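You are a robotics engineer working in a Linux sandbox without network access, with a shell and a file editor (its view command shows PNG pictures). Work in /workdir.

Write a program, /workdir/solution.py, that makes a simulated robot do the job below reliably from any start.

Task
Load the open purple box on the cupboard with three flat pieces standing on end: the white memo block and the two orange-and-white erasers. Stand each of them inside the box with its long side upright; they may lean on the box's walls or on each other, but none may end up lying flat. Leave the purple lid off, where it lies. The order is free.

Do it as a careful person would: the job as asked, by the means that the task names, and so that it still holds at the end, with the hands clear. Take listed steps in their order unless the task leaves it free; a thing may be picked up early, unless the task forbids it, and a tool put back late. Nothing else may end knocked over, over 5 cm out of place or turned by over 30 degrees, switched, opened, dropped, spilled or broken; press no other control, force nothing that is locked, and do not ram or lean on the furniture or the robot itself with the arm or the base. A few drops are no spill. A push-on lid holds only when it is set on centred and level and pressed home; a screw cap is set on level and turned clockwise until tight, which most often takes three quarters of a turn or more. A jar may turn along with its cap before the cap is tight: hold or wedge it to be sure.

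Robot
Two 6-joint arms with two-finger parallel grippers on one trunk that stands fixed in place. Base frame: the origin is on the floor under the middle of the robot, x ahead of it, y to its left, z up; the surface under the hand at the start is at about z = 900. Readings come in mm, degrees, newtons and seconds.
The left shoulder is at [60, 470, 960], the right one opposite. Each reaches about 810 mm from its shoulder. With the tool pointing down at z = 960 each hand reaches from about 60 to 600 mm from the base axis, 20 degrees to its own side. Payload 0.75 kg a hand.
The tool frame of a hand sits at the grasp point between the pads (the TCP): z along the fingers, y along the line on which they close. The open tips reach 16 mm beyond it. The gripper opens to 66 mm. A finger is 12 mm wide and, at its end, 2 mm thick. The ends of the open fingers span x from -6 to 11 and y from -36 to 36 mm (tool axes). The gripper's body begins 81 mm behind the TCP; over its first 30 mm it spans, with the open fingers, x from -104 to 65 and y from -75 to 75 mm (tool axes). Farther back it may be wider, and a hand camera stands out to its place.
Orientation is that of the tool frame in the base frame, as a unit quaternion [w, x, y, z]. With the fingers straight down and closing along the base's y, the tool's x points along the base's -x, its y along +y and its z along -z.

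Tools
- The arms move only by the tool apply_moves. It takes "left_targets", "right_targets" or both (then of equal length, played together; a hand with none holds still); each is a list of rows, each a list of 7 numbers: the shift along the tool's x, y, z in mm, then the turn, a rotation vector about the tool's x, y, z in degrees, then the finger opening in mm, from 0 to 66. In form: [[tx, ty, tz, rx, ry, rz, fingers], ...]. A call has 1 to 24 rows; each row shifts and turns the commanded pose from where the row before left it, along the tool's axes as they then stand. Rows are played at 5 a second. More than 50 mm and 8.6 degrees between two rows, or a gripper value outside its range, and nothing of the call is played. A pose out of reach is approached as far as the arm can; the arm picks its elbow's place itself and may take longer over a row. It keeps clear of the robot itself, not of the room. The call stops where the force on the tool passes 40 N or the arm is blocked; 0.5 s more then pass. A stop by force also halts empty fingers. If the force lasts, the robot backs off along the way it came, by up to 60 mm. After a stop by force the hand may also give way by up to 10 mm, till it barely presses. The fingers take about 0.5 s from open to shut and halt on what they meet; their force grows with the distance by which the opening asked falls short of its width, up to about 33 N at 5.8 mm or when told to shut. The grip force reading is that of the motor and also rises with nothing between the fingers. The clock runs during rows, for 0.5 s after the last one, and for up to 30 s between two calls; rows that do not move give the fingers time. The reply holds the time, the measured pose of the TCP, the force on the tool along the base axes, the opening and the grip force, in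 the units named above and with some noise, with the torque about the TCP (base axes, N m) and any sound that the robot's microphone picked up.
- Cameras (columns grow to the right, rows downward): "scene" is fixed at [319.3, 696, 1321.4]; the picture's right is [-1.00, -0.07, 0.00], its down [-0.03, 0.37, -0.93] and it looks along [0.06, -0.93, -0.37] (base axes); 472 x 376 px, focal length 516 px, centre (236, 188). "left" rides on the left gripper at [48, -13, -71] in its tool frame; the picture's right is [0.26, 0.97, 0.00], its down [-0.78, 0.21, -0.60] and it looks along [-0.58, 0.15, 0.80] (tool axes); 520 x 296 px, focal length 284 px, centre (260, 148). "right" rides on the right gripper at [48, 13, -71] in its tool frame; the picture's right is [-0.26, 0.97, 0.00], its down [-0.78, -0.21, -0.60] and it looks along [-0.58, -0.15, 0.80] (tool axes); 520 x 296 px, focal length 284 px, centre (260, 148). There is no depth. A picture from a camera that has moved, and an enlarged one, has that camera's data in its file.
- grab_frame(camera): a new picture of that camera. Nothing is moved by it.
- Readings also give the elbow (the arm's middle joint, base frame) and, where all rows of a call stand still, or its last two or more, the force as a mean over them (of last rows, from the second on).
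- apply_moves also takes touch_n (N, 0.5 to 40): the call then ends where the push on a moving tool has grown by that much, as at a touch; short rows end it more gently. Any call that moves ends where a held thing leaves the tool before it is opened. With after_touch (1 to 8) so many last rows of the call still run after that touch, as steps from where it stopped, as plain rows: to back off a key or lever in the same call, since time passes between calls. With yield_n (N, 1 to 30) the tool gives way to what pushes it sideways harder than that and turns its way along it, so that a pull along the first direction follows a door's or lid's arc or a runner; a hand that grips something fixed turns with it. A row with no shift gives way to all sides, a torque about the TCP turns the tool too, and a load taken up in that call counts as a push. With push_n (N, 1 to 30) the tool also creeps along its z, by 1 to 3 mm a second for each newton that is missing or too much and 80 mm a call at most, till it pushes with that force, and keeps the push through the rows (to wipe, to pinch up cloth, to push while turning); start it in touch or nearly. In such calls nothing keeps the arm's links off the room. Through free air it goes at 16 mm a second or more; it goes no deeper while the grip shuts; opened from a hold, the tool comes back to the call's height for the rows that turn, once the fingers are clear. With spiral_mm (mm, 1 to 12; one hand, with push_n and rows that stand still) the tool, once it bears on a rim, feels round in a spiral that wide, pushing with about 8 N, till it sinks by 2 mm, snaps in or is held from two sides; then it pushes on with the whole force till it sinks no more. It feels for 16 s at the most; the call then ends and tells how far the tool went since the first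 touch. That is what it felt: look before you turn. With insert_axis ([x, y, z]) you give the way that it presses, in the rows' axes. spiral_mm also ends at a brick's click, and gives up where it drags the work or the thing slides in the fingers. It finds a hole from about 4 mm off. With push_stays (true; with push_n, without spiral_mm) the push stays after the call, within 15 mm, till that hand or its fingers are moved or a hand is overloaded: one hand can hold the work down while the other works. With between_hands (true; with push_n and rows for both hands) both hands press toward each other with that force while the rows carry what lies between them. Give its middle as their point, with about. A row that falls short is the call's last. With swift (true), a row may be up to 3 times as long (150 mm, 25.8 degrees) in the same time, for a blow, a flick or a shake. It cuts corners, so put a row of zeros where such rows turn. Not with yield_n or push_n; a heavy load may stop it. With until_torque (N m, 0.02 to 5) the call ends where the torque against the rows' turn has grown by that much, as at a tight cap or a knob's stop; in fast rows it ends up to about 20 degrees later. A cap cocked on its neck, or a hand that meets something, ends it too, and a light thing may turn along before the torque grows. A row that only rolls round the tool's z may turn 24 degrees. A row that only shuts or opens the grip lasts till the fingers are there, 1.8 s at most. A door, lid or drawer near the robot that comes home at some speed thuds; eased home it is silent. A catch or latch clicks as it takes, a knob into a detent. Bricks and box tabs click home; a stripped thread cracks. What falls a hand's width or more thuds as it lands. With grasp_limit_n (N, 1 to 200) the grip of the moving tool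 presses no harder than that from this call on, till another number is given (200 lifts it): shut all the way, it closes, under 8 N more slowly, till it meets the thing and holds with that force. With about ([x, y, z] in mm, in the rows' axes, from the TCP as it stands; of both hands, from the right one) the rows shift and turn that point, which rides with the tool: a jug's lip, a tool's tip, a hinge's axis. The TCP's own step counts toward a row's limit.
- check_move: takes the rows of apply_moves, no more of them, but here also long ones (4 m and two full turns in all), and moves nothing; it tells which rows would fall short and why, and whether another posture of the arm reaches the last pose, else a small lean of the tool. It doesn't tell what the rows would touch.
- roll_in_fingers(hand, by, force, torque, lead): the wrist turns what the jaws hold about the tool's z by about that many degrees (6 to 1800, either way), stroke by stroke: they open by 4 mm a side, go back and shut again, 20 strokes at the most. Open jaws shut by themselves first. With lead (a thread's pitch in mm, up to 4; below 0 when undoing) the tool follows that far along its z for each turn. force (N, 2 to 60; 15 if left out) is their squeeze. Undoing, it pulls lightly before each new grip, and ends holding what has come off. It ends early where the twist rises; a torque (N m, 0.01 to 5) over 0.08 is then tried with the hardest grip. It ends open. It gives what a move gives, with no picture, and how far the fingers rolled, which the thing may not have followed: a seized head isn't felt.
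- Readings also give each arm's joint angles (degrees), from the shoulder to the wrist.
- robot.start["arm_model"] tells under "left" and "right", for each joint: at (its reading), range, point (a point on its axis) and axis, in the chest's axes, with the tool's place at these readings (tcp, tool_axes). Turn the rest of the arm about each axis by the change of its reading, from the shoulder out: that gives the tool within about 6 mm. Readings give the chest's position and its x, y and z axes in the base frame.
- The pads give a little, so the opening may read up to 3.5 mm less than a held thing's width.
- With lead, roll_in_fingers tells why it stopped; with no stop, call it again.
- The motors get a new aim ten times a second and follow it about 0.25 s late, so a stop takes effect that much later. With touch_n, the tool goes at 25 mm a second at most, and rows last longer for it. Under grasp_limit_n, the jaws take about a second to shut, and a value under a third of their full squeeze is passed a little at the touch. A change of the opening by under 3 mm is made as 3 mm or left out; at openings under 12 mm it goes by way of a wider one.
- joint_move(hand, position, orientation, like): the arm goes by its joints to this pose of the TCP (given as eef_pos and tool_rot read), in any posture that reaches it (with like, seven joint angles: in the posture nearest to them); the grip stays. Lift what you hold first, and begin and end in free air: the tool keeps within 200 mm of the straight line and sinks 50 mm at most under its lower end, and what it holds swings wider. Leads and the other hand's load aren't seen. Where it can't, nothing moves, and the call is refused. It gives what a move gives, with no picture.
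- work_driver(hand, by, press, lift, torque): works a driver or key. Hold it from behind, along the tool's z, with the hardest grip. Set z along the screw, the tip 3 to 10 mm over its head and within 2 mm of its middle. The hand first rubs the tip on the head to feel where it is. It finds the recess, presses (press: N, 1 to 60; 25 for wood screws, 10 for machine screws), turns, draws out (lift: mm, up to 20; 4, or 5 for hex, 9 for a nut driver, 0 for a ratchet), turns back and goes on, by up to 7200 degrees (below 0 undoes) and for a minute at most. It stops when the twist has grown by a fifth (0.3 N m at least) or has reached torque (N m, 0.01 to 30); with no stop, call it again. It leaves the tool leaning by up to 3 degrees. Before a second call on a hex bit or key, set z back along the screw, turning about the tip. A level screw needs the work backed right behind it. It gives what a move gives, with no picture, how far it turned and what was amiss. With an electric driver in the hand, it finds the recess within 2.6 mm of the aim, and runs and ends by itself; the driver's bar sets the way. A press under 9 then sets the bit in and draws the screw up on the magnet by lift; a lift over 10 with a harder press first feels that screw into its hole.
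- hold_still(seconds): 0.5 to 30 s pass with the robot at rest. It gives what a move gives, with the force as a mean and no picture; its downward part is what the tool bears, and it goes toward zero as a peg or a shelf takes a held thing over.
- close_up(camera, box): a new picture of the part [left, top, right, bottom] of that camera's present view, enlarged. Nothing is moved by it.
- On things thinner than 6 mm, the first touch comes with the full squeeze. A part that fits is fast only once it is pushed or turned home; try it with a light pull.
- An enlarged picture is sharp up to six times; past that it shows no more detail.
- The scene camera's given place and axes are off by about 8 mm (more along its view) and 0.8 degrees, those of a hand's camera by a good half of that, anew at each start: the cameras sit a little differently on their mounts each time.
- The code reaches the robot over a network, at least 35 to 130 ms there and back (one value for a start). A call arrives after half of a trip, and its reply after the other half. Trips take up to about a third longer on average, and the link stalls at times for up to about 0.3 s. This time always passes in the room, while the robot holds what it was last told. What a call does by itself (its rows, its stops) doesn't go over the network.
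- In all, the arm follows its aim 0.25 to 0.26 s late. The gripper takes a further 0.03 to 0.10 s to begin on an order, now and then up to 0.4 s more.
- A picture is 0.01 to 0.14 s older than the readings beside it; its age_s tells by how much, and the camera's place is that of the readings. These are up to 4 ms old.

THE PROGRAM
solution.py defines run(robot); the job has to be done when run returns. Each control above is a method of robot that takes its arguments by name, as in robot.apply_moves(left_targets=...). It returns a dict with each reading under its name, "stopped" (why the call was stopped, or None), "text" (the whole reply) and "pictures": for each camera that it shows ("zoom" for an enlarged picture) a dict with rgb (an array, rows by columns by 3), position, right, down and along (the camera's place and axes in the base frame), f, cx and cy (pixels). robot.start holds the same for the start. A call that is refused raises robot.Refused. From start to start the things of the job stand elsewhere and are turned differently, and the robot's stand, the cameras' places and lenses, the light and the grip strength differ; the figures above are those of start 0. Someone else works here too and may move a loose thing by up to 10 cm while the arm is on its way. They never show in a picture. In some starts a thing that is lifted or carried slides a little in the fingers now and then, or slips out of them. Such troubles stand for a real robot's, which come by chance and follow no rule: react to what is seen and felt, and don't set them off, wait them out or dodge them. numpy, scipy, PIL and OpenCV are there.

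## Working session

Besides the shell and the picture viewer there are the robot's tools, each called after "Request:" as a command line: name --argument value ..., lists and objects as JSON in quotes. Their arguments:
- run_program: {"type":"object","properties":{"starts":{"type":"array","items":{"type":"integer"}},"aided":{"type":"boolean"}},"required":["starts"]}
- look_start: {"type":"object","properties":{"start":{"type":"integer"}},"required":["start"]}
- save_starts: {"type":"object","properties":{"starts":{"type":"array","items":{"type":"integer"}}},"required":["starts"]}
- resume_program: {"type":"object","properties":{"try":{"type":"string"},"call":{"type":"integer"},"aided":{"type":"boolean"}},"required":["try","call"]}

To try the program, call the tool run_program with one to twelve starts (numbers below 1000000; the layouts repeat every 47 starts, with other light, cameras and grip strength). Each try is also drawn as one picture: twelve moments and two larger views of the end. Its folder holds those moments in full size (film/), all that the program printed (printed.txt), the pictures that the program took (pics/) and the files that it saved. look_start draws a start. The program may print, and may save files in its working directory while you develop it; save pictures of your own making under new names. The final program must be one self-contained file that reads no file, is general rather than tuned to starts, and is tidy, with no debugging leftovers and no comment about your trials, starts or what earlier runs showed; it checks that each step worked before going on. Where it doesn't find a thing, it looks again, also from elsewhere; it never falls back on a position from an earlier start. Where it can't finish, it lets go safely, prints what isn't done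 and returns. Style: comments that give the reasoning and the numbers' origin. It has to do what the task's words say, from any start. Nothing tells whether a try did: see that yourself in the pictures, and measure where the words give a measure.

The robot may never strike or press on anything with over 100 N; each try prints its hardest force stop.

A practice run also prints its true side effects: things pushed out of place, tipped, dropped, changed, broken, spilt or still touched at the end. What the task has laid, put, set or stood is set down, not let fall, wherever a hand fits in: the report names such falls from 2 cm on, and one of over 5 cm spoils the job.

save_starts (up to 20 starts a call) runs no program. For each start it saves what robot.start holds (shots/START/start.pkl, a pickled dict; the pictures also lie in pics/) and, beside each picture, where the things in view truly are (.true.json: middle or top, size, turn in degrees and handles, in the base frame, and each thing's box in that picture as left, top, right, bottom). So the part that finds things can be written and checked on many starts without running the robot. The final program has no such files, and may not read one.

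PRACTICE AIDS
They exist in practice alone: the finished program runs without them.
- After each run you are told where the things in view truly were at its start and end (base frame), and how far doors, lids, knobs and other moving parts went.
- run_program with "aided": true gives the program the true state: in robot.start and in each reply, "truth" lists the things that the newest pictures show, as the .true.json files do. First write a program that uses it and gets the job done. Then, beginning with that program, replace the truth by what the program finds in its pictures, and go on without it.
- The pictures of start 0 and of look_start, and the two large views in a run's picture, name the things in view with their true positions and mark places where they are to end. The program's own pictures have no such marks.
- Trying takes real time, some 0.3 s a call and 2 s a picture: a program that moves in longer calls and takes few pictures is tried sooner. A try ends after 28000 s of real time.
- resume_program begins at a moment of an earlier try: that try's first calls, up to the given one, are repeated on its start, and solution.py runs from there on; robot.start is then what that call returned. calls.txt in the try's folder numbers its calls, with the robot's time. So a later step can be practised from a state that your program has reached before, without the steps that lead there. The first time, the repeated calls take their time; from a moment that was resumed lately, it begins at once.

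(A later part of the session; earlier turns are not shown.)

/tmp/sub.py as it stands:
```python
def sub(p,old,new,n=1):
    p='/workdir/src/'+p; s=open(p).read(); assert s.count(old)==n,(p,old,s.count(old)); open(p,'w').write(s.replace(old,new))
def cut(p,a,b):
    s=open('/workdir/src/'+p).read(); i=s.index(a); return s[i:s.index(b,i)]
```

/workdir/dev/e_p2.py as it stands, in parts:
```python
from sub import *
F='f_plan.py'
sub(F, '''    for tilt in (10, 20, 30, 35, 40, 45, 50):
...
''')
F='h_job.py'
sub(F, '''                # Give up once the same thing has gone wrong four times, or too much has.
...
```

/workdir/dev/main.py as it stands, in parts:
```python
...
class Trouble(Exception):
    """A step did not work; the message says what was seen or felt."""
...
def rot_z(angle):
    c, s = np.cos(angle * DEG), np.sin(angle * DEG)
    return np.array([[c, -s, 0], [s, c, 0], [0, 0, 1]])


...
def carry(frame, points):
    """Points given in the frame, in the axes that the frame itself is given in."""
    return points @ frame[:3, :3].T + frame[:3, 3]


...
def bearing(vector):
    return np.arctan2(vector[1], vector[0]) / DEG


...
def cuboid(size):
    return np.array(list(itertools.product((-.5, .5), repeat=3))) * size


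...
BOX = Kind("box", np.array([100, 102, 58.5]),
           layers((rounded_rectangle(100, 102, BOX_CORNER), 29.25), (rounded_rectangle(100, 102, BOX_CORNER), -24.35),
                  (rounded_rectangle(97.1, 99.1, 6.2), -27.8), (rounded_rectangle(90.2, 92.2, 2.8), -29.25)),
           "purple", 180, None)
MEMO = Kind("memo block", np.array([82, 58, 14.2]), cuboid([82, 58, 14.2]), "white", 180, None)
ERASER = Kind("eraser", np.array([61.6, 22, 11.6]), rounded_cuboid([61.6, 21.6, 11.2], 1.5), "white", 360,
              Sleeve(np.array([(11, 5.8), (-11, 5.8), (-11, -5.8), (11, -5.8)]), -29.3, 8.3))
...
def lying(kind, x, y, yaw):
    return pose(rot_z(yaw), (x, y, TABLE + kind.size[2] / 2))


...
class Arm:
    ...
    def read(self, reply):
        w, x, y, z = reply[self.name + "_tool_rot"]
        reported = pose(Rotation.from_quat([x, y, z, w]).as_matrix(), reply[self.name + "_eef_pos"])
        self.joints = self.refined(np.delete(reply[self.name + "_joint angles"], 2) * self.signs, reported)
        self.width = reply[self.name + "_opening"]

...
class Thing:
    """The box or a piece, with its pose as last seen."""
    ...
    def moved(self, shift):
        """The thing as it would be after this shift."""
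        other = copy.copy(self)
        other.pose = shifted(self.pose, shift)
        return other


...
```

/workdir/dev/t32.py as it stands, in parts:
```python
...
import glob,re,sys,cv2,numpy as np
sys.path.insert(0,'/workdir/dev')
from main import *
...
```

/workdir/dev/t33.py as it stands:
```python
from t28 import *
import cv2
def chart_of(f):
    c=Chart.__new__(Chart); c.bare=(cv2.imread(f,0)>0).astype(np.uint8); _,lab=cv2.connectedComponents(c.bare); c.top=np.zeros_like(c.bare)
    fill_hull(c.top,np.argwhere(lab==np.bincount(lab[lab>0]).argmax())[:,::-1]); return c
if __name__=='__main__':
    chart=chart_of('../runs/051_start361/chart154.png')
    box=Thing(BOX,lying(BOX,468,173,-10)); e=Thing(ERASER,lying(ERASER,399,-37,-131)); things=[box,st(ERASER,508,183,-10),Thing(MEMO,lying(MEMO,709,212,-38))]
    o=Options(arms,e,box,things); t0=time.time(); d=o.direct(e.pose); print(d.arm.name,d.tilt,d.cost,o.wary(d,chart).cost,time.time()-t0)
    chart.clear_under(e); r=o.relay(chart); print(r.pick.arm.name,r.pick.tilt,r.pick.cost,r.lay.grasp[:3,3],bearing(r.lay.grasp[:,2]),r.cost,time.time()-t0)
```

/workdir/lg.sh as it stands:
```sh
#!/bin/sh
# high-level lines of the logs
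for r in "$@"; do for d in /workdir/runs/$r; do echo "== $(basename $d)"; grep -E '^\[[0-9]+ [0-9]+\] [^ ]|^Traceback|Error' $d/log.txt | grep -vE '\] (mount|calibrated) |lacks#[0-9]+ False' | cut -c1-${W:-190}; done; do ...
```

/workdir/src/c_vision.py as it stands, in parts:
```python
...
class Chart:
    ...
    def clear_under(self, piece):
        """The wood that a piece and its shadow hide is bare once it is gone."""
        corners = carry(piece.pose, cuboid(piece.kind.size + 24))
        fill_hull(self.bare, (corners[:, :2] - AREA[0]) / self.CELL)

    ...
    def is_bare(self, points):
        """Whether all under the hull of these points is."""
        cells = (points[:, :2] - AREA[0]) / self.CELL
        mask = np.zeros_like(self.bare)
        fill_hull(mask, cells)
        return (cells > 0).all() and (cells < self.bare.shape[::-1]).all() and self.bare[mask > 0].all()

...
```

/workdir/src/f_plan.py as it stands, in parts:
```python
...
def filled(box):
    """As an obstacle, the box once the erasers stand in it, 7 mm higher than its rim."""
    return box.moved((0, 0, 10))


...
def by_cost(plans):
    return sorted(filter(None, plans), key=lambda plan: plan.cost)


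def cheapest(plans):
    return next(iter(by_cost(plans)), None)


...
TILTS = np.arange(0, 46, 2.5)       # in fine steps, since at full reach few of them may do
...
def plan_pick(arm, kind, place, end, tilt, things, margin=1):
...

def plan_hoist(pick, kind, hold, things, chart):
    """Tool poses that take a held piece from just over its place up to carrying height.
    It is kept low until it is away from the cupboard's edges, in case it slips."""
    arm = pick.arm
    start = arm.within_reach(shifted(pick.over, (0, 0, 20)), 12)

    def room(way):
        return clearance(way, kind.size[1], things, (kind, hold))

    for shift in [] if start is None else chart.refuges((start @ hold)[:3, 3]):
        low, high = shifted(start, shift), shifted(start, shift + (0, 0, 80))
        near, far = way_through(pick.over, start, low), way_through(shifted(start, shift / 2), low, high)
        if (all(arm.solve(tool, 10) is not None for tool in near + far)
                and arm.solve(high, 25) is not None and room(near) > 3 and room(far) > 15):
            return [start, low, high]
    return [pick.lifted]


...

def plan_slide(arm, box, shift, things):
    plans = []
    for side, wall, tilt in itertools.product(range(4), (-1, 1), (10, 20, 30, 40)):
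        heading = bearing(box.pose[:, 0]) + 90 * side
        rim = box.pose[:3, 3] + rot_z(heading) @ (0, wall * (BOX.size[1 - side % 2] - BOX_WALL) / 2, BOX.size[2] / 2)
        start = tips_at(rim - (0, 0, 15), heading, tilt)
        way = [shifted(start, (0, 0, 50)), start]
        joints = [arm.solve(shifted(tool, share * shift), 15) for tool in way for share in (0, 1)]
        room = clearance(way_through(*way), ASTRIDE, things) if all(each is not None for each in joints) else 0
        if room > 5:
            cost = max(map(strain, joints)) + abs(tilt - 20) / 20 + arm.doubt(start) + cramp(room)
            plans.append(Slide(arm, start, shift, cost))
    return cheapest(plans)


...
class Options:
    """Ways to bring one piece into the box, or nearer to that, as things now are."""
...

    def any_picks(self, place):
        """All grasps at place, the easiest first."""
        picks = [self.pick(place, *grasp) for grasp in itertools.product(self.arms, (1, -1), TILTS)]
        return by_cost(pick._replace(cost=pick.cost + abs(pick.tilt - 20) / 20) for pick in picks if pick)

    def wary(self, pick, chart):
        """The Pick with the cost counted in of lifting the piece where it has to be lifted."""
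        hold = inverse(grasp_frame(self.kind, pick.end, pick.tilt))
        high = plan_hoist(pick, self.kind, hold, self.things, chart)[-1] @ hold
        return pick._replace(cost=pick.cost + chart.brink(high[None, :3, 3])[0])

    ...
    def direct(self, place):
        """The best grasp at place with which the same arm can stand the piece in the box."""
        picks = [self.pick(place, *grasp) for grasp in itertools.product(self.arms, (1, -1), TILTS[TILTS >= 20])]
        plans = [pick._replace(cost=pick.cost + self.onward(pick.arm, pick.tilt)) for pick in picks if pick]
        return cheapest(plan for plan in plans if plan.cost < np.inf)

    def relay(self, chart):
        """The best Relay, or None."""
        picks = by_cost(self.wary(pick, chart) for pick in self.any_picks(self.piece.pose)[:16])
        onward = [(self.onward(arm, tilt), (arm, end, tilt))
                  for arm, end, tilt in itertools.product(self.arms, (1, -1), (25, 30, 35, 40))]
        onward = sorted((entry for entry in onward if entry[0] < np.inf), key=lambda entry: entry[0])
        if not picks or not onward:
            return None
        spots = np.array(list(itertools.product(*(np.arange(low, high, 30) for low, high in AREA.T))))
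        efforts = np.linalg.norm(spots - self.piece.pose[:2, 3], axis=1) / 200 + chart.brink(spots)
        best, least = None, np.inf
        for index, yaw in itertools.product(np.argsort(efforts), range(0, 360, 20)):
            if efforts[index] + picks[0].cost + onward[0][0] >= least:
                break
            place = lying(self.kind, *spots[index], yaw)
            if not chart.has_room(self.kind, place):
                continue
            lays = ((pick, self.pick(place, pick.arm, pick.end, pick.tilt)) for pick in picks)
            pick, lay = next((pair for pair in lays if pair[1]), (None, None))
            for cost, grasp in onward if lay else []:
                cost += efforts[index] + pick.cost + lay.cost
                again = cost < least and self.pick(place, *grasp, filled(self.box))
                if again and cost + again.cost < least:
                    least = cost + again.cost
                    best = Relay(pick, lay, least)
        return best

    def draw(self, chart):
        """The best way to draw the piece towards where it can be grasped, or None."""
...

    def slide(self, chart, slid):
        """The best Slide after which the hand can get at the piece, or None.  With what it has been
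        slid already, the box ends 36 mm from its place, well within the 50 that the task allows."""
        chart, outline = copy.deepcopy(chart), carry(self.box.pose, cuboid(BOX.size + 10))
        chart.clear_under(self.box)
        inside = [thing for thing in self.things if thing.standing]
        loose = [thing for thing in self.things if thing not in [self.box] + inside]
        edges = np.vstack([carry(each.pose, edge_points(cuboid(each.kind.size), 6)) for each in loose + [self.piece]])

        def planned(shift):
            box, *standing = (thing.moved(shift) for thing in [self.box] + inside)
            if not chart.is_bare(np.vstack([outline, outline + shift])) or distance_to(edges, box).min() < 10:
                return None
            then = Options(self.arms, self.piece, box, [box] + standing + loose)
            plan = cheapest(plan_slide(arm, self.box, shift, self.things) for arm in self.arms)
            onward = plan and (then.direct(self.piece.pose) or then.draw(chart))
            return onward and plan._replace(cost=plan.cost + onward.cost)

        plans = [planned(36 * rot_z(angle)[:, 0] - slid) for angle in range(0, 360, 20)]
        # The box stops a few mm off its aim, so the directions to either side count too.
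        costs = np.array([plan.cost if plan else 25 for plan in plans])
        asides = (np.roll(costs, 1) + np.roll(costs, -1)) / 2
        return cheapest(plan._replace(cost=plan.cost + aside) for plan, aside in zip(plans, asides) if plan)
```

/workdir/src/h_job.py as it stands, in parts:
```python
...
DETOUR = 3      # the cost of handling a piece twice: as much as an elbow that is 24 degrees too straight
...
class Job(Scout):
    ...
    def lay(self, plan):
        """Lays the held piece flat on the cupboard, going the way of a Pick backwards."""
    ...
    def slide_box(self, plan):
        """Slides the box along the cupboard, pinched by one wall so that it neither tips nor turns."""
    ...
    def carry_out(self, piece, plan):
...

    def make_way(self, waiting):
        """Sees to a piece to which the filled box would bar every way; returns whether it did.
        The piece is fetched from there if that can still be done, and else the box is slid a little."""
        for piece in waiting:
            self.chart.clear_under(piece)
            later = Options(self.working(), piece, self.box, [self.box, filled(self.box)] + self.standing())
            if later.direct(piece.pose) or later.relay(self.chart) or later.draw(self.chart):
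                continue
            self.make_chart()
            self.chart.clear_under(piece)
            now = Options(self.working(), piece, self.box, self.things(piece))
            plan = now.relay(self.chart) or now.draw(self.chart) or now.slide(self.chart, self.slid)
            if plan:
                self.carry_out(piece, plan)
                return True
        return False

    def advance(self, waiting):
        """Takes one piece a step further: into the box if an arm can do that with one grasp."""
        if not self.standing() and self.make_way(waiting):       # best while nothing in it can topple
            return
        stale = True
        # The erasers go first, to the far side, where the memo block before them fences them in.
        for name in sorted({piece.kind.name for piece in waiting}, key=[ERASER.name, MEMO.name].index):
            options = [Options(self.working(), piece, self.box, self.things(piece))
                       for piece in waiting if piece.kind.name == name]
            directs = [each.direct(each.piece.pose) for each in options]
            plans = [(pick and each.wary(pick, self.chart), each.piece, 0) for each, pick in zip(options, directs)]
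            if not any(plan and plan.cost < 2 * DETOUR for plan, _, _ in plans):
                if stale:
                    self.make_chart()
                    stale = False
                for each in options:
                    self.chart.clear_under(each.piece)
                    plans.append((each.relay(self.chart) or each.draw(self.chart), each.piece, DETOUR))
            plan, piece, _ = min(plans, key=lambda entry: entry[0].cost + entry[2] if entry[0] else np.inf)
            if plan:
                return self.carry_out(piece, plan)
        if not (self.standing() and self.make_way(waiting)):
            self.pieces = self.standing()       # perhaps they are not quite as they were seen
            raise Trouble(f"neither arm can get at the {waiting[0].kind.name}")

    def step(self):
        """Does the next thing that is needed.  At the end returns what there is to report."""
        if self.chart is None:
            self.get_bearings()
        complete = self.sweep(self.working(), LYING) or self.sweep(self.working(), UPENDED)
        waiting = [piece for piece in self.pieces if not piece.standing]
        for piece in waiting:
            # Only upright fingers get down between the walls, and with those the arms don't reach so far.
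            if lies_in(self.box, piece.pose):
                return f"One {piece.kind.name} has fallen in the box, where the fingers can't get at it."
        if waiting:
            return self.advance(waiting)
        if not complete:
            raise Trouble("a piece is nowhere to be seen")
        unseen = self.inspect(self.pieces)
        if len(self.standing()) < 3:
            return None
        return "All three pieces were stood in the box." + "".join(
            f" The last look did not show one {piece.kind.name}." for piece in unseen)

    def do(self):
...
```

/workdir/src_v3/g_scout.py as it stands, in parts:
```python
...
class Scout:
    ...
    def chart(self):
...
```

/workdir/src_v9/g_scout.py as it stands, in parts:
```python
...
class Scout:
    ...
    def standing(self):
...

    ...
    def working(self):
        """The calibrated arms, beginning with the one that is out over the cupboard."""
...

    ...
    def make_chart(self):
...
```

```bash
cd /workdir/dev; cp -r ../src ../src_v10; cat > /tmp/ed.py <<'EOF'
import sys; sys.path.insert(0,'/workdir/dev')
from sub import *
# any_picks at module level
sub('f_plan.py',cut('f_plan.py','    def any_picks(self, place):','    def wary('),'')
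sub('f_plan.py','''def plan_hoist(''','''def any_picks(arms, kind, place, things):
    """All grasps of a piece at place, the easiest first."""
    picks = (plan_pick(arm, kind, place, end, tilt, things) for arm, end, tilt in itertools.product(arms, (1, -1), TILTS))
    return by_cost(pick._replace(cost=pick.cost + abs(pick.tilt - 20) / 20) for pick in picks if pick)


def plan_hoist(''')
sub('f_plan.py','''    picks = (plan_pick(arm, kind, place, end, tilt, things) for arm, end, tilt in itertools.product(arms, (1, -1), TILTS))
''','''    grasps = itertools.product(arms, (1, -1), TILTS)
    picks = (plan_pick(arm, kind, place, end, tilt, things) for arm, end, tilt in grasps)
''')
sub('f_plan.py','''    def wary(self, pick, chart):''','''    def picks(self, place):
        return any_picks(self.arms, self.kind, place, self.things)

    def wary(self, pick, chart):''')
sub('f_plan.py','self.any_picks(','self.picks(',3)
sub('f_plan.py','''    def relay(self, chart):
        """The best Relay, or None."""
''','''    def relay(self, chart, home):
        """The best Relay, or None.  The piece is laid clear of home, the box as it will be by then."""
''')
sub('f_plan.py','self.pick(place, *grasp, filled(self.box))','self.pick(place, *grasp, home)')
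s=open('/workdir/src/f_plan.py').read()
i=s.index('    def slide(self, chart, slid):')
s=s[:i]+'''    def slide(self, chart):
        """The best Slide after which the piece can be grasped, or None."""
        outline, plans = carry(self.box.pose, cuboid(BOX.size + 10)), []
        chart.clear_under(self.box)
        for angle, distance in itertools.product(range(0, 360, 20), (40, 70, 100)):
            shift = rot_z(angle)[:, 0] * distance
            if chart.is_bare(np.vstack([outline, outline + shift])):
                things = [thing.moved(shift) if thing is self.box or thing.standing else thing for thing in self.things]
                pick = cheapest(any_picks(self.arms, self.kind, self.piece.pose, things))
                plan = pick and plan_slide(self.arms, self.box, shift, self.things)
                # The more room is left the better, in case the piece slips and lands nearer to the box.
                room = np.linalg.norm((self.box.pose - self.piece.pose)[:3, 3] + shift)
                plans.append(plan and plan._replace(cost=plan.cost + pick.cost - room / 40))
        return cheapest(plans)


'''
open('/workdir/src/f_plan.py','w').write(s)
sub('f_plan.py','''def plan_slide(arm, box, shift, things):
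    plans = []
    for side, wall, tilt in itertools.product(range(4), (-1, 1), (10, 20, 30, 40)):''','''def plan_slide(arms, box, shift, things):
    plans = []
    for arm, side, wall, tilt in itertools.product(arms, range(4), (-1, 1), (10, 20, 30, 40)):''')
sub('h_job.py',cut('h_job.py','    def make_way(self, waiting):','    def step(self):'),'''    def make_way(self, waiting):
        """Fetches a piece from where the filled box would keep the hand from it; if need be, the box
        is slid aside for that, and back afterwards.  Returns whether there was anything to do."""
        arms, home = self.working(), filled(self.box.moved(-self.slid))
        for piece in waiting:
            if any_picks(arms, piece.kind, piece.pose, []) and not any_picks(arms, piece.kind, piece.pose, [home]):
                self.make_chart()
                self.chart.clear_under(piece)
                options = Options(arms, piece, self.box, self.things(piece))
                plan = options.relay(self.chart, home) or options.slide(self.chart)
                if plan:
                    self.carry_out(piece, plan)
                    return True
        if np.linalg.norm(self.slid) < 10:
            return False
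        plan = plan_slide(arms, self.box, -self.slid, self.things())
        if plan is None:
            raise Trouble("the box can't be slid back")
        self.slide_box(plan)
        return True

    def advance(self, waiting):
        """Takes one piece a step further: into the box if an arm can do that with one grasp."""
        stale = True
        # The erasers go first, to the far side, where the memo block before them fences them in.
        for name in sorted({piece.kind.name for piece in waiting}, key=[ERASER.name, MEMO.name].index):
            options = [Options(self.working(), piece, self.box, self.things(piece))
                       for piece in waiting if piece.kind.name == name]
            directs = [each.direct(each.piece.pose) for each in options]
            plans = [(pick and each.wary(pick, self.chart), each.piece, 0) for each, pick in zip(options, directs)]
            if not any(plan and plan.cost < 2 * DETOUR for plan, _, _ in plans):
                if stale:
                    self.make_chart()
                    stale = False
                for each in options:
                    self.chart.clear_under(each.piece)
                    detour = each.relay(self.chart, filled(self.box)) or each.draw(self.chart)
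                    plans.append((detour, each.piece, DETOUR))
            plan, piece, _ = min(plans, key=lambda entry: entry[0].cost + entry[2] if entry[0] else np.inf)
            if plan:
                return self.carry_out(piece, plan)
        self.pieces = self.standing()       # perhaps they are not quite as they were seen
        raise Trouble(f"neither arm can get at the {waiting[0].kind.name}")

''')
sub('h_job.py','''        if waiting:
            return self.advance(waiting)
''','''        if self.make_way(waiting):
            return None
        if waiting:
            return self.advance(waiting)
''')
EOF
python3 /tmp/ed.py; cd ..; ./build.sh; awk 'length>120' src/*.py; tail -c 300 src/f_plan.py | cat -A | tail -5; head -3 src/g_scout.py
```

```text
                room = np.linalg.norm((self.box.pose - self.piece.pose)[:3, 3] + shift)$
                plans.append(plan and plan._replace(cost=plan.cost + pick.cost - room / 40))$
        return cheapest(plans)$
$
$
# ------------------------------------------------------------------ getting about and looking

# Hand poses over the cupboard as (x, y towards the arm's own side, tilt): the usual ones, and more.
```

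```bash
cd /workdir/dev; cat > /tmp/ed.py <<'EOF'
import sys; sys.path.insert(0,'/workdir/dev')
from sub import *
sub('h_job.py','options.relay(self.chart, home) or options.slide(self.chart)','options.relay(self.chart, home) or options.draw(self.chart) or options.slide(self.chart)')
EOF
python3 /tmp/ed.py; cd ..; ./build.sh; awk 'length>120' src/*.py; cd dev; cat > t36.py <<'EOF'
from t33 import *
for f in('052_start469/chart129','050_start422/chart131','050_start46/chart129'):
    f=sorted(glob.glob('../runs/'+f.split('/')[0]+'/chart*.png'))[0]; print(f)
    chart=chart_of(f)
    memo=Thing(MEMO,lying(MEMO,733,-210,35)); box=Thing(BOX,lying(BOX,587.6,-201.5,55))
    e=[Thing(ERASER,lying(ERASER,555,-57,94)),Thing(ERASER,lying(ERASER,406,-71,50))]
    t0=time.time(); o=Options(arms,memo,box,[box]+e); chart.clear_under(memo); home=filled(box)
    print(len(any_picks(arms,MEMO,memo.pose,[])),len(any_picks(arms,MEMO,memo.pose,[home])),o.relay(chart,home),o.draw(chart),time.time()-t0)
    p=o.slide(chart); print(p and (p.shift.round(),p.cost),time.time()-t0)
    b=box.moved(p.shift); t0=time.time()
    r=Options(arms,memo,b,[b]+e).relay(chart,home); print(r and (r.pick.tilt,r.pick.cost,r.lay.grasp[:3,3],bearing(r.lay.grasp[:,2]),r.cost),time.time()-t0)
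    q=plan_slide(arms,b,-p.shift,[b]+e); print(q.cost)
EOF
python3 t36.py | sed 's/np.float64//g'; python3 -c "
import cv2,glob,numpy as np
F=[sorted(glob.glob('/workdir/runs/'+d+'/chart*.png'))[0] for d in('052_start469','050_start422','050_start46')]
cv2.imwrite('/workdir/pics/m1.png',cv2.resize(np.hstack([cv2.imread(f) for f in F]),None,fx=2,fy=2,interpolation=0))"
```

```text
../runs/052_start469/chart1025.png
5 0 None None 2.5199499130249023
None 2.7414791584014893Traceback (most recent call last):
  File "/workdir/dev/t36.py", line 10, in <module>
    b=box.moved(p.shift); t0=time.time()
                ^^^^^^^
AttributeError: 'NoneType' object has no attribute 'shift'
```

View /workdir/pics/m1.png

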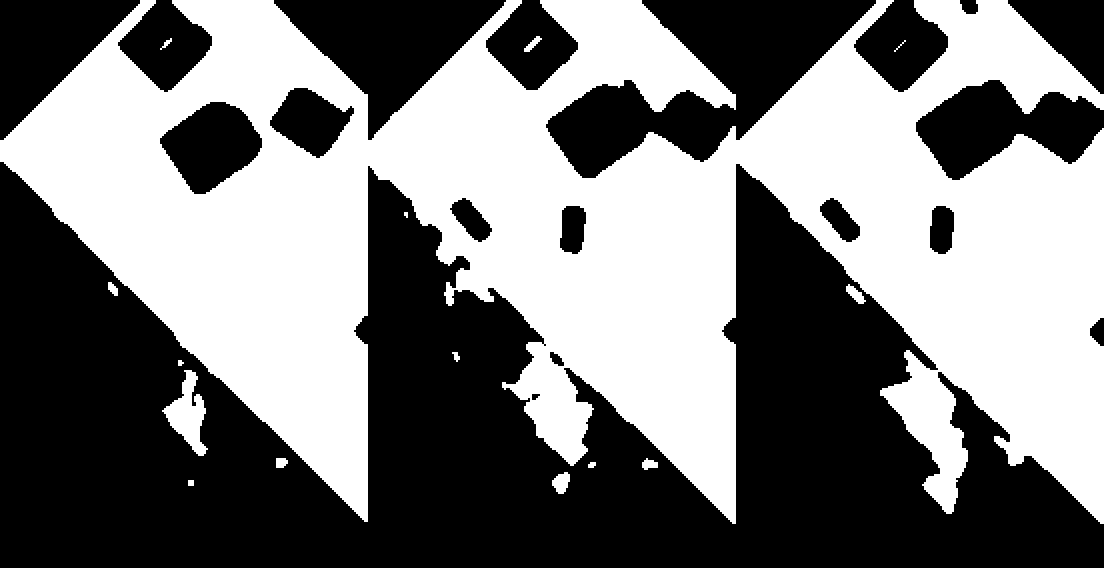

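```bash
cd /workdir/dev; sed -i "s|/chart\*.png'))\[0\]; print(f)|/chart???.png'))[0]; print(f)|" t36.py; python3 t36.py | sed 's/np.float64//g'
```

```text
../runs/052_start469/chart129.png
5 0 None None 2.5193042755126953
(array([-94.,  34.,   0.]), (-4.93897464279305)) 4.0198445320129395
((37.5), (1.1649036405254662), array([583.54577649,  -2.19772919, 919.61163016]), (40.0), (2.586411446326787)) 15.142436027526855
0.0
../runs/050_start422/chart131.png
5 0 None None 2.59914231300354
(array([-94.,  34.,   0.]), (-4.93897464279305)) 4.130377531051636
((37.5), (1.1649036405254662), array([523.54577649,  27.80227081, 919.61163016]), (40.0), (0.6391063472308889)) 14.044634342193604
0.0
../runs/050_start46/chart129.png
5 0 None None 2.49312424659729
(array([-94.,  34.,   0.]), (-4.93897464279305)) 4.005219459533691
((37.5), (1.1649036405254662), array([523.54577649,  27.80227081, 919.61163016]), (40.0), (0.6391063472308889)) 14.01141905784607
0.0
```

Request:
run_program --starts '[469,516,563,610,46]' --aided true

```text
start 469: the program ran to its end; ended at 858 s after 658 calls; force stops 1, the hardest at 40 N; side effects: none; picture: runs/053_start469/film.png
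truly, at the start (base frame, mm): memo block middle [727.0, -211.0, 907.0], turned -56.0 degrees; eraser middle [549.0, -57.0, 906.0], turned 94.0 degrees; eraser middle [400.0, -71.0, 906.0], turned 50.0 degrees; slotted lid middle [488.0, -332.0, 904.0], turned -45.0 degrees; slot box middle [581.0, -201.0, 929.0], turned -125.0 degrees
truly, at the end (base frame, mm): memo block middle [598.0, -216.0, 945.0], turned 55.0 degrees; slot box top [580.0, -203.0, 904.0], turned -125.0 degrees; eraser middle [621.0, -209.0, 935.0], turned -178.0 degrees; eraser middle [589.0, -165.0, 935.0], turned -178.0 degrees; slotted lid middle [513.0, -350.0, 904.0], turned -63.0 degrees; slot box middle [580.0, -203.0, 929.0], turned -125.0 degrees
truly, parts that move: right cupboard door slides from 0 (shut) to 335 (open) mm: 0 at the start, 0 to 0 on the way, 0 at the end
Trouble: the eraser is no longer where it was.
Trouble: the right arm stopped in row 9 (right hand): the held thing left the tool; the commanded pose is now the measured one.
All three pieces were stood in the box. The last look did not show one eraser.
done t 857.9 calls 658

start 516: the program ran to its end; ended at 893 s after 781 calls; force stops 0; side effects: none; picture: runs/053_start516/film.png
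truly, at the start (base frame, mm): memo block middle [727.0, -211.0, 907.0], turned -56.0 degrees; eraser middle [549.0, -57.0, 906.0], turned 94.0 degrees; eraser middle [400.0, -71.0, 906.0], turned 50.0 degrees; slotted lid middle [488.0, -332.0, 904.0], turned -45.0 degrees; slot box middle [581.0, -201.0, 929.0], turned -125.0 degrees
truly, at the end (base frame, mm): memo block middle [779.0, -181.0, 907.0], turned -57.0 degrees; eraser middle [600.0, -228.0, 935.0], turned 168.0 degrees; eraser middle [614.0, -180.0, 935.0], turned 170.0 degrees; slotted lid middle [508.0, -348.0, 904.0], turned -62.0 degrees; slot box middle [578.0, -198.0, 929.0], turned -126.0 degrees
truly, parts that move: right cupboard door slides from 0 (shut) to 335 (open) mm: 0 at the start, 0 to 0 on the way, 0 at the end
Trouble: the memo block is not quite where it was.
Trouble: neither arm can get at the memo block.
Trouble: neither arm can get at the memo block.
Trouble: neither arm can get at the memo block.
Trouble: neither arm can get at the memo block.
Trouble: neither arm can get at the memo block.
Trouble: neither arm can get at the memo block.
Not done: not standing in the box: memo block.
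done t 892.9 calls 781

start 563: the program ran to its end; ended at 728 s after 586 calls; force stops 0; side effects: none; picture: runs/053_start563/film.png
truly, at the start (base frame, mm): memo block middle [727.0, -210.0, 907.0], turned -55.0 degrees; slot box top [581.0, -201.0, 904.0], turned -125.0 degrees; eraser middle [549.0, -57.0, 906.0], turned 94.0 degrees; eraser middle [400.0, -71.0, 906.0], turned 50.0 degrees; slotted lid middle [488.0, -332.0, 904.0], turned -45.0 degrees; slot box middle [581.0, -201.0, 929.0], turned -125.0 degrees
truly, at the end (base frame, mm): memo block middle [602.0, -169.0, 945.0], turned 145.0 degrees; eraser middle [589.0, -217.0, 935.0], turned -172.0 degrees; eraser middle [601.0, -231.0, 935.0], turned -172.0 degrees; slotted lid middle [488.0, -332.0, 904.0], turned -45.0 degrees; slot box middle [580.0, -199.0, 929.0], turned -125.0 degrees
truly, parts that move: right cupboard door slides from 0 (shut) to 335 (open) mm: 0 at the start, 0 to 0 on the way, 0 at the end
All three pieces were stood in the box. The last look did not show one eraser.
done t 728.2 calls 586

start 610: the program ran to its end; ended at 926 s after 780 calls; force stops 1, the hardest at 40 N; side effects: none; picture: runs/053_start610/film.png
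truly, at the start (base frame, mm): memo block middle [727.0, -210.0, 907.0], turned -55.0 degrees; slot box top [581.0, -201.0, 904.0], turned -125.0 degrees; eraser middle [549.0, -57.0, 906.0], turned 94.0 degrees; eraser middle [400.0, -71.0, 906.0], turned 50.0 degrees; slotted lid middle [488.0, -332.0, 904.0], turned -45.0 degrees; slot box middle [581.0, -201.0, 929.0], turned -125.0 degrees
truly, at the end (base frame, mm): memo block middle [589.0, -194.0, 945.0], turned 144.0 degrees; eraser middle [587.0, -163.0, 935.0], turned -127.0 degrees; eraser middle [616.0, -187.0, 935.0], turned -127.0 degrees; slotted lid middle [516.0, -353.0, 904.0], turned -63.0 degrees; slot box middle [580.0, -205.0, 929.0], turned -126.0 degrees
truly, parts that move: right cupboard door slides from 0 (shut) to 335 (open) mm: 0 at the start, 0 to 0 on the way, 0 at the end
Trouble: the memo block is not quite where it was.
Trouble: the right arm stopped in row 6 (right hand): the held thing left the tool; the commanded pose is now the measured one.
Trouble: the right arm stopped in row 4 (right hand): the held thing left the tool; the commanded pose is now the measured one.
All three pieces were stood in the box.
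done t 926.2 calls 780

start 46: the program ran to its end; ended at 789 s after 645 calls; force stops 1, the hardest at 40 N; side effects: none; picture: runs/053_start46/film.png
truly, at the start (base frame, mm): memo block middle [727.0, -211.0, 907.0], turned -56.0 degrees; slot box top [581.0, -201.0, 904.0], turned -125.0 degrees; eraser middle [549.0, -57.0, 906.0], turned 94.0 degrees; eraser middle [400.0, -71.0, 906.0], turned 50.0 degrees; slotted lid middle [488.0, -332.0, 904.0], turned -45.0 degrees; slot box middle [581.0, -201.0, 929.0], turned -125.0 degrees
truly, at the end (base frame, mm): memo block middle [594.0, -186.0, 945.0], turned 144.0 degrees; slot box top [581.0, -201.0, 904.0], turned -126.0 degrees; eraser middle [600.0, -234.0, 935.0], turned 16.0 degrees; eraser middle [609.0, -178.0, 935.0], turned -164.0 degrees; slotted lid middle [488.0, -332.0, 904.0], turned -45.0 degrees; slot box middle [581.0, -201.0, 929.0], turned -126.0 degrees
truly, parts that move: right cupboard door slides from 0 (shut) to 335 (open) mm: 0 at the start, 0 to 0 on the way, 0 at the end
Trouble: the right arm stopped (right hand): the force on the tool passed its limit at 40 N (the readings are from after the stop); the commanded pose is now the measured one.
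All three pieces were stood in the box. The last look did not show one eraser.
done t 788.5 calls 645
```

```bash
cd /workdir; W=170 ./lg.sh '053_*' | grep -v "standing#\|fallen#\|hold#\|lowered\|let go"
```

```text
== 053_start46
[161 164] SLIDE [ 588.  -201.6  928.6] yaw 55.1 tilt 0.3 -> [-94.   34.2] head 55 tilt 20 cost -5.0
[184 212] slid [ 494.3 -166.6  929. ] yaw 54.6 tilt 0.4 [-93.1  33.3   0. ]
[216 243] PICK memo block right 1 37.5 cost 1.1
[233 268] hoist [[701.0, -232.0, 960.0], [641.0, -192.0, 960.0], [641.0, -192.0, 1040.0]] 0.0s
[238 273] LAY [ 622.7 -309.9  919.6]
[238 273] hoist [[620.0, -314.0, 960.0], [600.0, -254.0, 960.0], [600.0, -254.0, 1040.0]] 0.0s
[253 295] STOP time_s: 294.7
[253 295] TROUBLE in jump the right arm stopped (right hand): the force on the tool passed its limit at 40 N (the readings are from after the stop); the commanded pose is
[253 295] RECOVER m[634,-282,907] t0; e[549,-57,906] t0; e[400,-71,906] t0;
[286 325] DRAW [555.  -56.3 905.8] yaw 94.3 tilt 0.0 -> [567.5 -18.3] open 7
[306 369] drawn [574.    1.4 906.2] yaw 93.7 tilt 0.1
[306 369] SLIDE [ 494.3 -166.6  929. ] yaw 54.6 tilt 0.4 -> [ 93.1 -33.3] head 55 tilt 20 cost 0.0
[329 414] slid [ 586.7 -199.8  929.2] yaw 54.1 tilt 0.2 [-1.1  0.3  0. ]
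[329 414] PICK eraser right 1 32.5 cost 0.3
[344 441] hoist [[385.0, -95.0, 958.0], [545.0, -75.0, 958.0], [545.0, -75.0, 1038.0]] 0.0s
[361 460] LOOK FAILED #122 box
[378 480] PUT done m[634,-282,907] t0; e[569,0,906] t0; e[609,-178,935] t90;
[410 513] PICK eraser left -1 42.5 cost 6.4
[427 536] hoist [[541.0, 55.0, 1037.0]] 0.0s
[430 538] LAY [463.4 -60.3 919.3]
[430 538] hoist [[457.0, -56.0, 1037.0]] 0.1s
[449 564] PICK eraser right -1 37.5 cost 0.7
[466 592] hoist [[461.0, -60.0, 957.0], [481.0, -100.0, 957.0], [481.0, -100.0, 1037.0]] 0.0s
[483 612] LOOK FAILED #169 box
[500 631] PUT done m[634,-282,907] t0; e[599,-234,935] t90; e[609,-178,935] t90;
[500 631] PICK memo block right 1 32.5 cost 1.4
[523 660] hoist [[622.0, -315.0, 1040.0]] 0.9s
[557 700] PUT done m[594,-186,945] t90; e[600,-234,935] t90; e[609,-178,935] t90;
[641 782] inspected, unseen ['eraser']
== 053_start469
[161 165] SLIDE [ 588.1 -202.8  928.4] yaw 55.0 tilt 0.2 -> [-94.   34.2] head 55 tilt 20 cost -5.0
[186 216] slid [ 495.5 -167.8  928.7] yaw 55.4 tilt 0.5 [-93.5  32.9   0. ]
[218 247] PICK memo block right 1 37.5 cost 1.1
[237 276] hoist [[701.0, -234.0, 960.0], [641.0, -194.0, 960.0], [641.0, -194.0, 1040.0]] 0.0s
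[242 281] LAY [583.5  -2.2 919.6]
[242 281] hoist [[558.0, -25.0, 1040.0]] 0.1s
[249 291] STOP time_s: 290.6
[249 291] TROUBLE in send the right arm stopped in row 4 (right hand): the force on the tool passed its limit at 40 N (the readings are from after the stop); the commande
[254 296] inched right [ 1.   0.7  4.9  0.7 -0.3 -0.1]
[295 336] SLIDE [ 495.5 -167.8  928.7] yaw 55.4 tilt 0.5 -> [-76.6 -64.3] head 55 tilt 20 cost -4.3
[322 394] slid [ 418.5 -233.4  929.1] yaw 55.2 tilt 0.0 [-169.8  -31.1    0. ]
[354 425] PICK eraser right 1 37.5 cost 1.2
[360 440] LOOK FAILED #111 eraser
[360 440] TROUBLE in pick the eraser is no longer where it was
[360 440] RECOVER m[605,23,907] t0; e[491,-8,906] t0; e[400,-71,906] t0;
[369 452] SLIDE [ 418.5 -233.4  929.1] yaw 55.2 tilt 0.0 -> [169.8  31.1] head 55 tilt 20 cost 0.0
[391 505] slid [ 584.8 -202.9  929. ] yaw 54.8 tilt 0.2 [-1.3  0.   0. ]
[391 505] PICK eraser right 1 32.5 cost 0.2
[406 547] hoist [[386.0, -96.0, 958.0], [486.0, -156.0, 958.0], [486.0, -156.0, 1038.0]] 0.0s
[408 551] STOP time_s: 551.0
[408 551] TROUBLE in send the right arm stopped in row 9 (right hand): the held thing left the tool; the commanded pose is now the measured one
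[408 551] RECOVER m[605,23,907] t0; e[491,-8,906] t0; e[478,-129,906] t0;
[415 560] PICK eraser right 1 32.5 cost 0.2
[430 600] hoist [[497.0, -39.0, 957.0], [497.0, -79.0, 957.0], [497.0, -79.0, 1037.0]] 0.6s
[448 619] LOOK FAILED #146 box
[465 639] PUT done m[605,23,907] t0; e[619,-209,935] t90; e[478,-129,906] t0;
[465 639] PICK eraser right 1 37.5 cost 0.1
[480 667] hoist [[465.0, -157.0, 958.0], [485.0, -157.0, 958.0], [485.0, -157.0, 1038.0]] 0.0s
[515 708] PUT done m[605,23,907] t0; e[619,-209,935] t90; e[588,-165,935] t90;
[515 708] PICK memo block right 1 40.0 cost 0.3
[532 726] hoist [[581.0, -4.0, 959.0], [581.0, -64.0, 959.0], [581.0, -64.0, 1039.0]] 0.0s
[567 766] PUT done m[598,-216,945] t90; e[621,-209,935] t90; e[589,-165,935] t90;
[654 851] inspected, unseen ['eraser']
== 053_start516
[52 56] LOOK FAILED #17 box
[163 161] SLIDE [ 587.6 -202.1  928.4] yaw 55.1 tilt 0.1 -> [-94.   34.2] head 55 tilt 20 cost -4.9
[188 211] slid [ 491.2 -167.3  928.4] yaw 55.0 tilt 0.5 [-95.4  32.9   0. ]
[220 241] PICK memo block right 1 37.5 cost 1.2
[230 261] TROUBLE in pick the memo block is not quite where it was
[230 261] RECOVER m[779,-181,907] t0; e[549,-57,906] t0; e[400,-71,906] t0;
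[263 292] SLIDE [ 491.2 -167.3  928.4] yaw 55.0 tilt 0.5 -> [-76.6 -64.3] head 55 tilt 20 cost -4.3
[288 348] slid [ 412.  -231.   928.2] yaw 54.8 tilt 0.1 [-172.4  -31.6    0. ]
[320 378] PICK eraser right 1 37.5 cost 1.2
[337 402] hoist [[538.0, -99.0, 1037.0]] 0.0s
[340 404] LAY [522.7 -70.  919.6]
[340 404] hoist [[518.0, -70.0, 1037.0]] 0.0s
[356 427] SLIDE [ 412.  -231.   928.2] yaw 54.8 tilt 0.1 -> [172.4  31.6] head 55 tilt 20 cost 0.0
[378 474] slid [ 583.3 -197.6  929.2] yaw 54.3 tilt 0.1 [-0.3  0.7  0. ]
[378 474] PICK eraser right 1 32.5 cost 0.2
[393 510] hoist [[384.0, -96.0, 958.0], [484.0, -136.0, 958.0], [484.0, -136.0, 1038.0]] 0.0s
[420 545] LOOK FAILED #143 box
[437 564] PUT done m[779,-181,907] t0; e[548,-70,906] t0; e[614,-180,935] t90;
[437 564] PICK eraser right 1 32.5 cost 0.3
[454 591] hoist [[522.0, -70.0, 1037.0]] 0.0s
[471 610] LOOK FAILED #166 box
[490 631] PUT done m[779,-181,907] t0; e[600,-228,935] t90; e[614,-180,935] t90;
[522 660] RECOVER m[779,-181,907] t0; e[600,-228,935] t90; e[614,-180,935] t90;
[558 691] RECOVER m[779,-181,907] t0; e[600,-228,935] t90; e[614,-180,935] t90;
[612 740] RECOVER m[779,-181,907] t0; e[600,-228,935] t90; e[614,-180,935] t90;
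[667 789] RECOVER m[779,-181,907] t0; e[600,-228,935] t90; e[614,-180,935] t90;
[723 838] RECOVER m[779,-181,907] t0; e[600,-228,935] t90; e[614,-180,935] t90;
[777 887] RECOVER m[779,-181,907] t0; e[600,-228,935] t90; e[614,-180,935] t90;
== 053_start563
[171 167] DRAW [555.4 -57.8 905.8] yaw 94.4 tilt 0.0 -> [475.6 -63.8] open 43
[187 219] drawn [481.5  -5.1 905.4] yaw 80.5 tilt 0.5
[219 249] SLIDE [ 587.9 -202.   928.2] yaw 55.1 tilt 0.1 -> [-94.   34.2] head 55 tilt 20 cost -4.8
[244 300] slid [ 492.8 -166.4  929. ] yaw 55.4 tilt 0.4 [-94.8  33.4   0. ]
[276 331] PICK memo block right 1 37.5 cost 1.3
[293 361] hoist [[701.0, -233.0, 960.0], [641.0, -193.0, 960.0], [641.0, -193.0, 1040.0]] 0.0s
[298 366] LAY [547.5   8.2 919.6]
[298 366] hoist [[527.0, -12.0, 1040.0]] 0.1s
[316 389] SLIDE [ 492.8 -166.4  929. ] yaw 55.4 tilt 0.4 -> [ 94.8 -33.4] head 55 tilt 20 cost 0.0
[337 431] slid [ 584.7 -198.3  928.9] yaw 55.2 tilt 0.1 [-1.9  0.8  0. ]
[337 431] PICK eraser right 1 32.5 cost 0.3
[352 474] hoist [[386.0, -94.0, 957.0], [546.0, -74.0, 957.0], [546.0, -74.0, 1037.0]] 0.0s
[370 495] LOOK FAILED #128 box
[388 517] PUT done m[573,22,907] t0; e[477,-5,906] t0; e[600,-232,935] t90;
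[388 517] PICK eraser right 1 37.5 cost 0.2
[405 548] hoist [[476.0, -36.0, 957.0], [516.0, -56.0, 957.0], [516.0, -56.0, 1037.0]] 0.1s
[438 584] PUT done m[573,22,907] t0; e[589,-217,935] t90; e[600,-232,935] t90;
[438 584] PICK memo block right 1 40.0 cost -1.1
[453 600] hoist [[542.0, 9.0, 959.0], [542.0, -31.0, 959.0], [542.0, -31.0, 1039.0]] 0.0s
[490 640] PUT done m[602,-169,945] t90; e[589,-217,935] t90; e[601,-231,935] t90;
[582 722] inspected, unseen ['eraser']
== 053_start610
[161 159] SLIDE [ 588.4 -201.4  928.7] yaw 55.1 tilt 0.2 -> [-94.   34.2] head 55 tilt 20 cost -4.9
[186 208] slid [ 494.7 -167.5  928.5] yaw 55.2 tilt 0.9 [-92.8  34.2   0. ]
[218 237] PICK memo block right 1 37.5 cost 1.2
[225 254] TROUBLE in pick the memo block is not quite where it was
[225 254] RECOVER m[687,-135,907] t0; e[549,-57,906] t0; e[400,-71,906] t0;
[258 284] PICK memo block right 1 32.5 cost 2.2
[279 312] hoist [[634.0, -171.0, 1040.0]] 0.0s
[282 314] LAY [ 623.3 -309.   919.8]
[282 314] hoist [[621.0, -313.0, 960.0], [601.0, -253.0, 960.0], [601.0, -253.0, 1040.0]] 0.0s
[302 341] STOP time_s: 340.8
[337 370] SLIDE [ 494.7 -167.5  928.5] yaw 55.2 tilt 0.9 -> [-76.6 -64.3] head 55 tilt 20 cost -4.2
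[362 426] slid [ 418.9 -234.4  928.6] yaw 54.6 tilt 0.1 [-167.8  -32.2    0. ]
[394 456] PICK eraser right 1 37.5 cost 1.4
[411 480] hoist [[539.0, -99.0, 1037.0]] 0.0s
[412 482] STOP time_s: 481.7
[412 482] TROUBLE in send the right arm stopped in row 6 (right hand): the held thing left the tool; the commanded pose is now the measured one
[412 482] RECOVER m[636,-280,907] t0; e[547,-74,906] t0; e[400,-71,906] t0;
[454 523] PICK eraser right 1 35.0 cost 0.8
[483 559] STOP time_s: 559.4
[483 559] TROUBLE in send the right arm stopped in row 4 (right hand): the held thing left the tool; the commanded pose is now the measured one
[483 559] RECOVER m[636,-280,907] t0; e[554,-83,906] t0; e[400,-71,906] t0;
[522 596] PICK eraser right 1 35.0 cost 0.8
[541 622] hoist [[547.0, -122.0, 1038.0]] 0.0s
[544 624] LAY [523.2 -70.  919.7]
[544 624] hoist [[519.0, -70.0, 1037.0]] 0.0s
[563 651] SLIDE [ 418.9 -234.4  928.6] yaw 54.6 tilt 0.1 -> [167.8  32.2] head 55 tilt 20 cost 0.0
[585 699] slid [ 586.7 -204.2  928.8] yaw 54.3 tilt 0.5 [-1.1 -0.5  0. ]
[585 699] PICK eraser right 1 32.5 cost 0.4
[602 741] hoist [[386.0, -94.0, 958.0], [466.0, -154.0, 958.0], [466.0, -154.0, 1038.0]] 0.0s
[635 778] PUT done m[636,-280,907] t0; e[547,-68,906] t0; e[616,-187,935] t90;
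[635 778] PICK eraser right 1 37.5 cost 0.3
[654 803] hoist [[517.0, -67.0, 1039.0]] 0.0s
[689 842] PUT done m[636,-280,907] t0; e[587,-163,935] t90; e[616,-187,935] t90;
[689 842] PICK memo block right 1 32.5 cost 1.8
[704 861] hoist [[624.0, -312.0, 1040.0]] 1.0s
[738 899] PUT done m[589,-194,945] t90; e[587,-163,935] t90; e[616,-187,935] t90;
[776 921] inspected, unseen []
```

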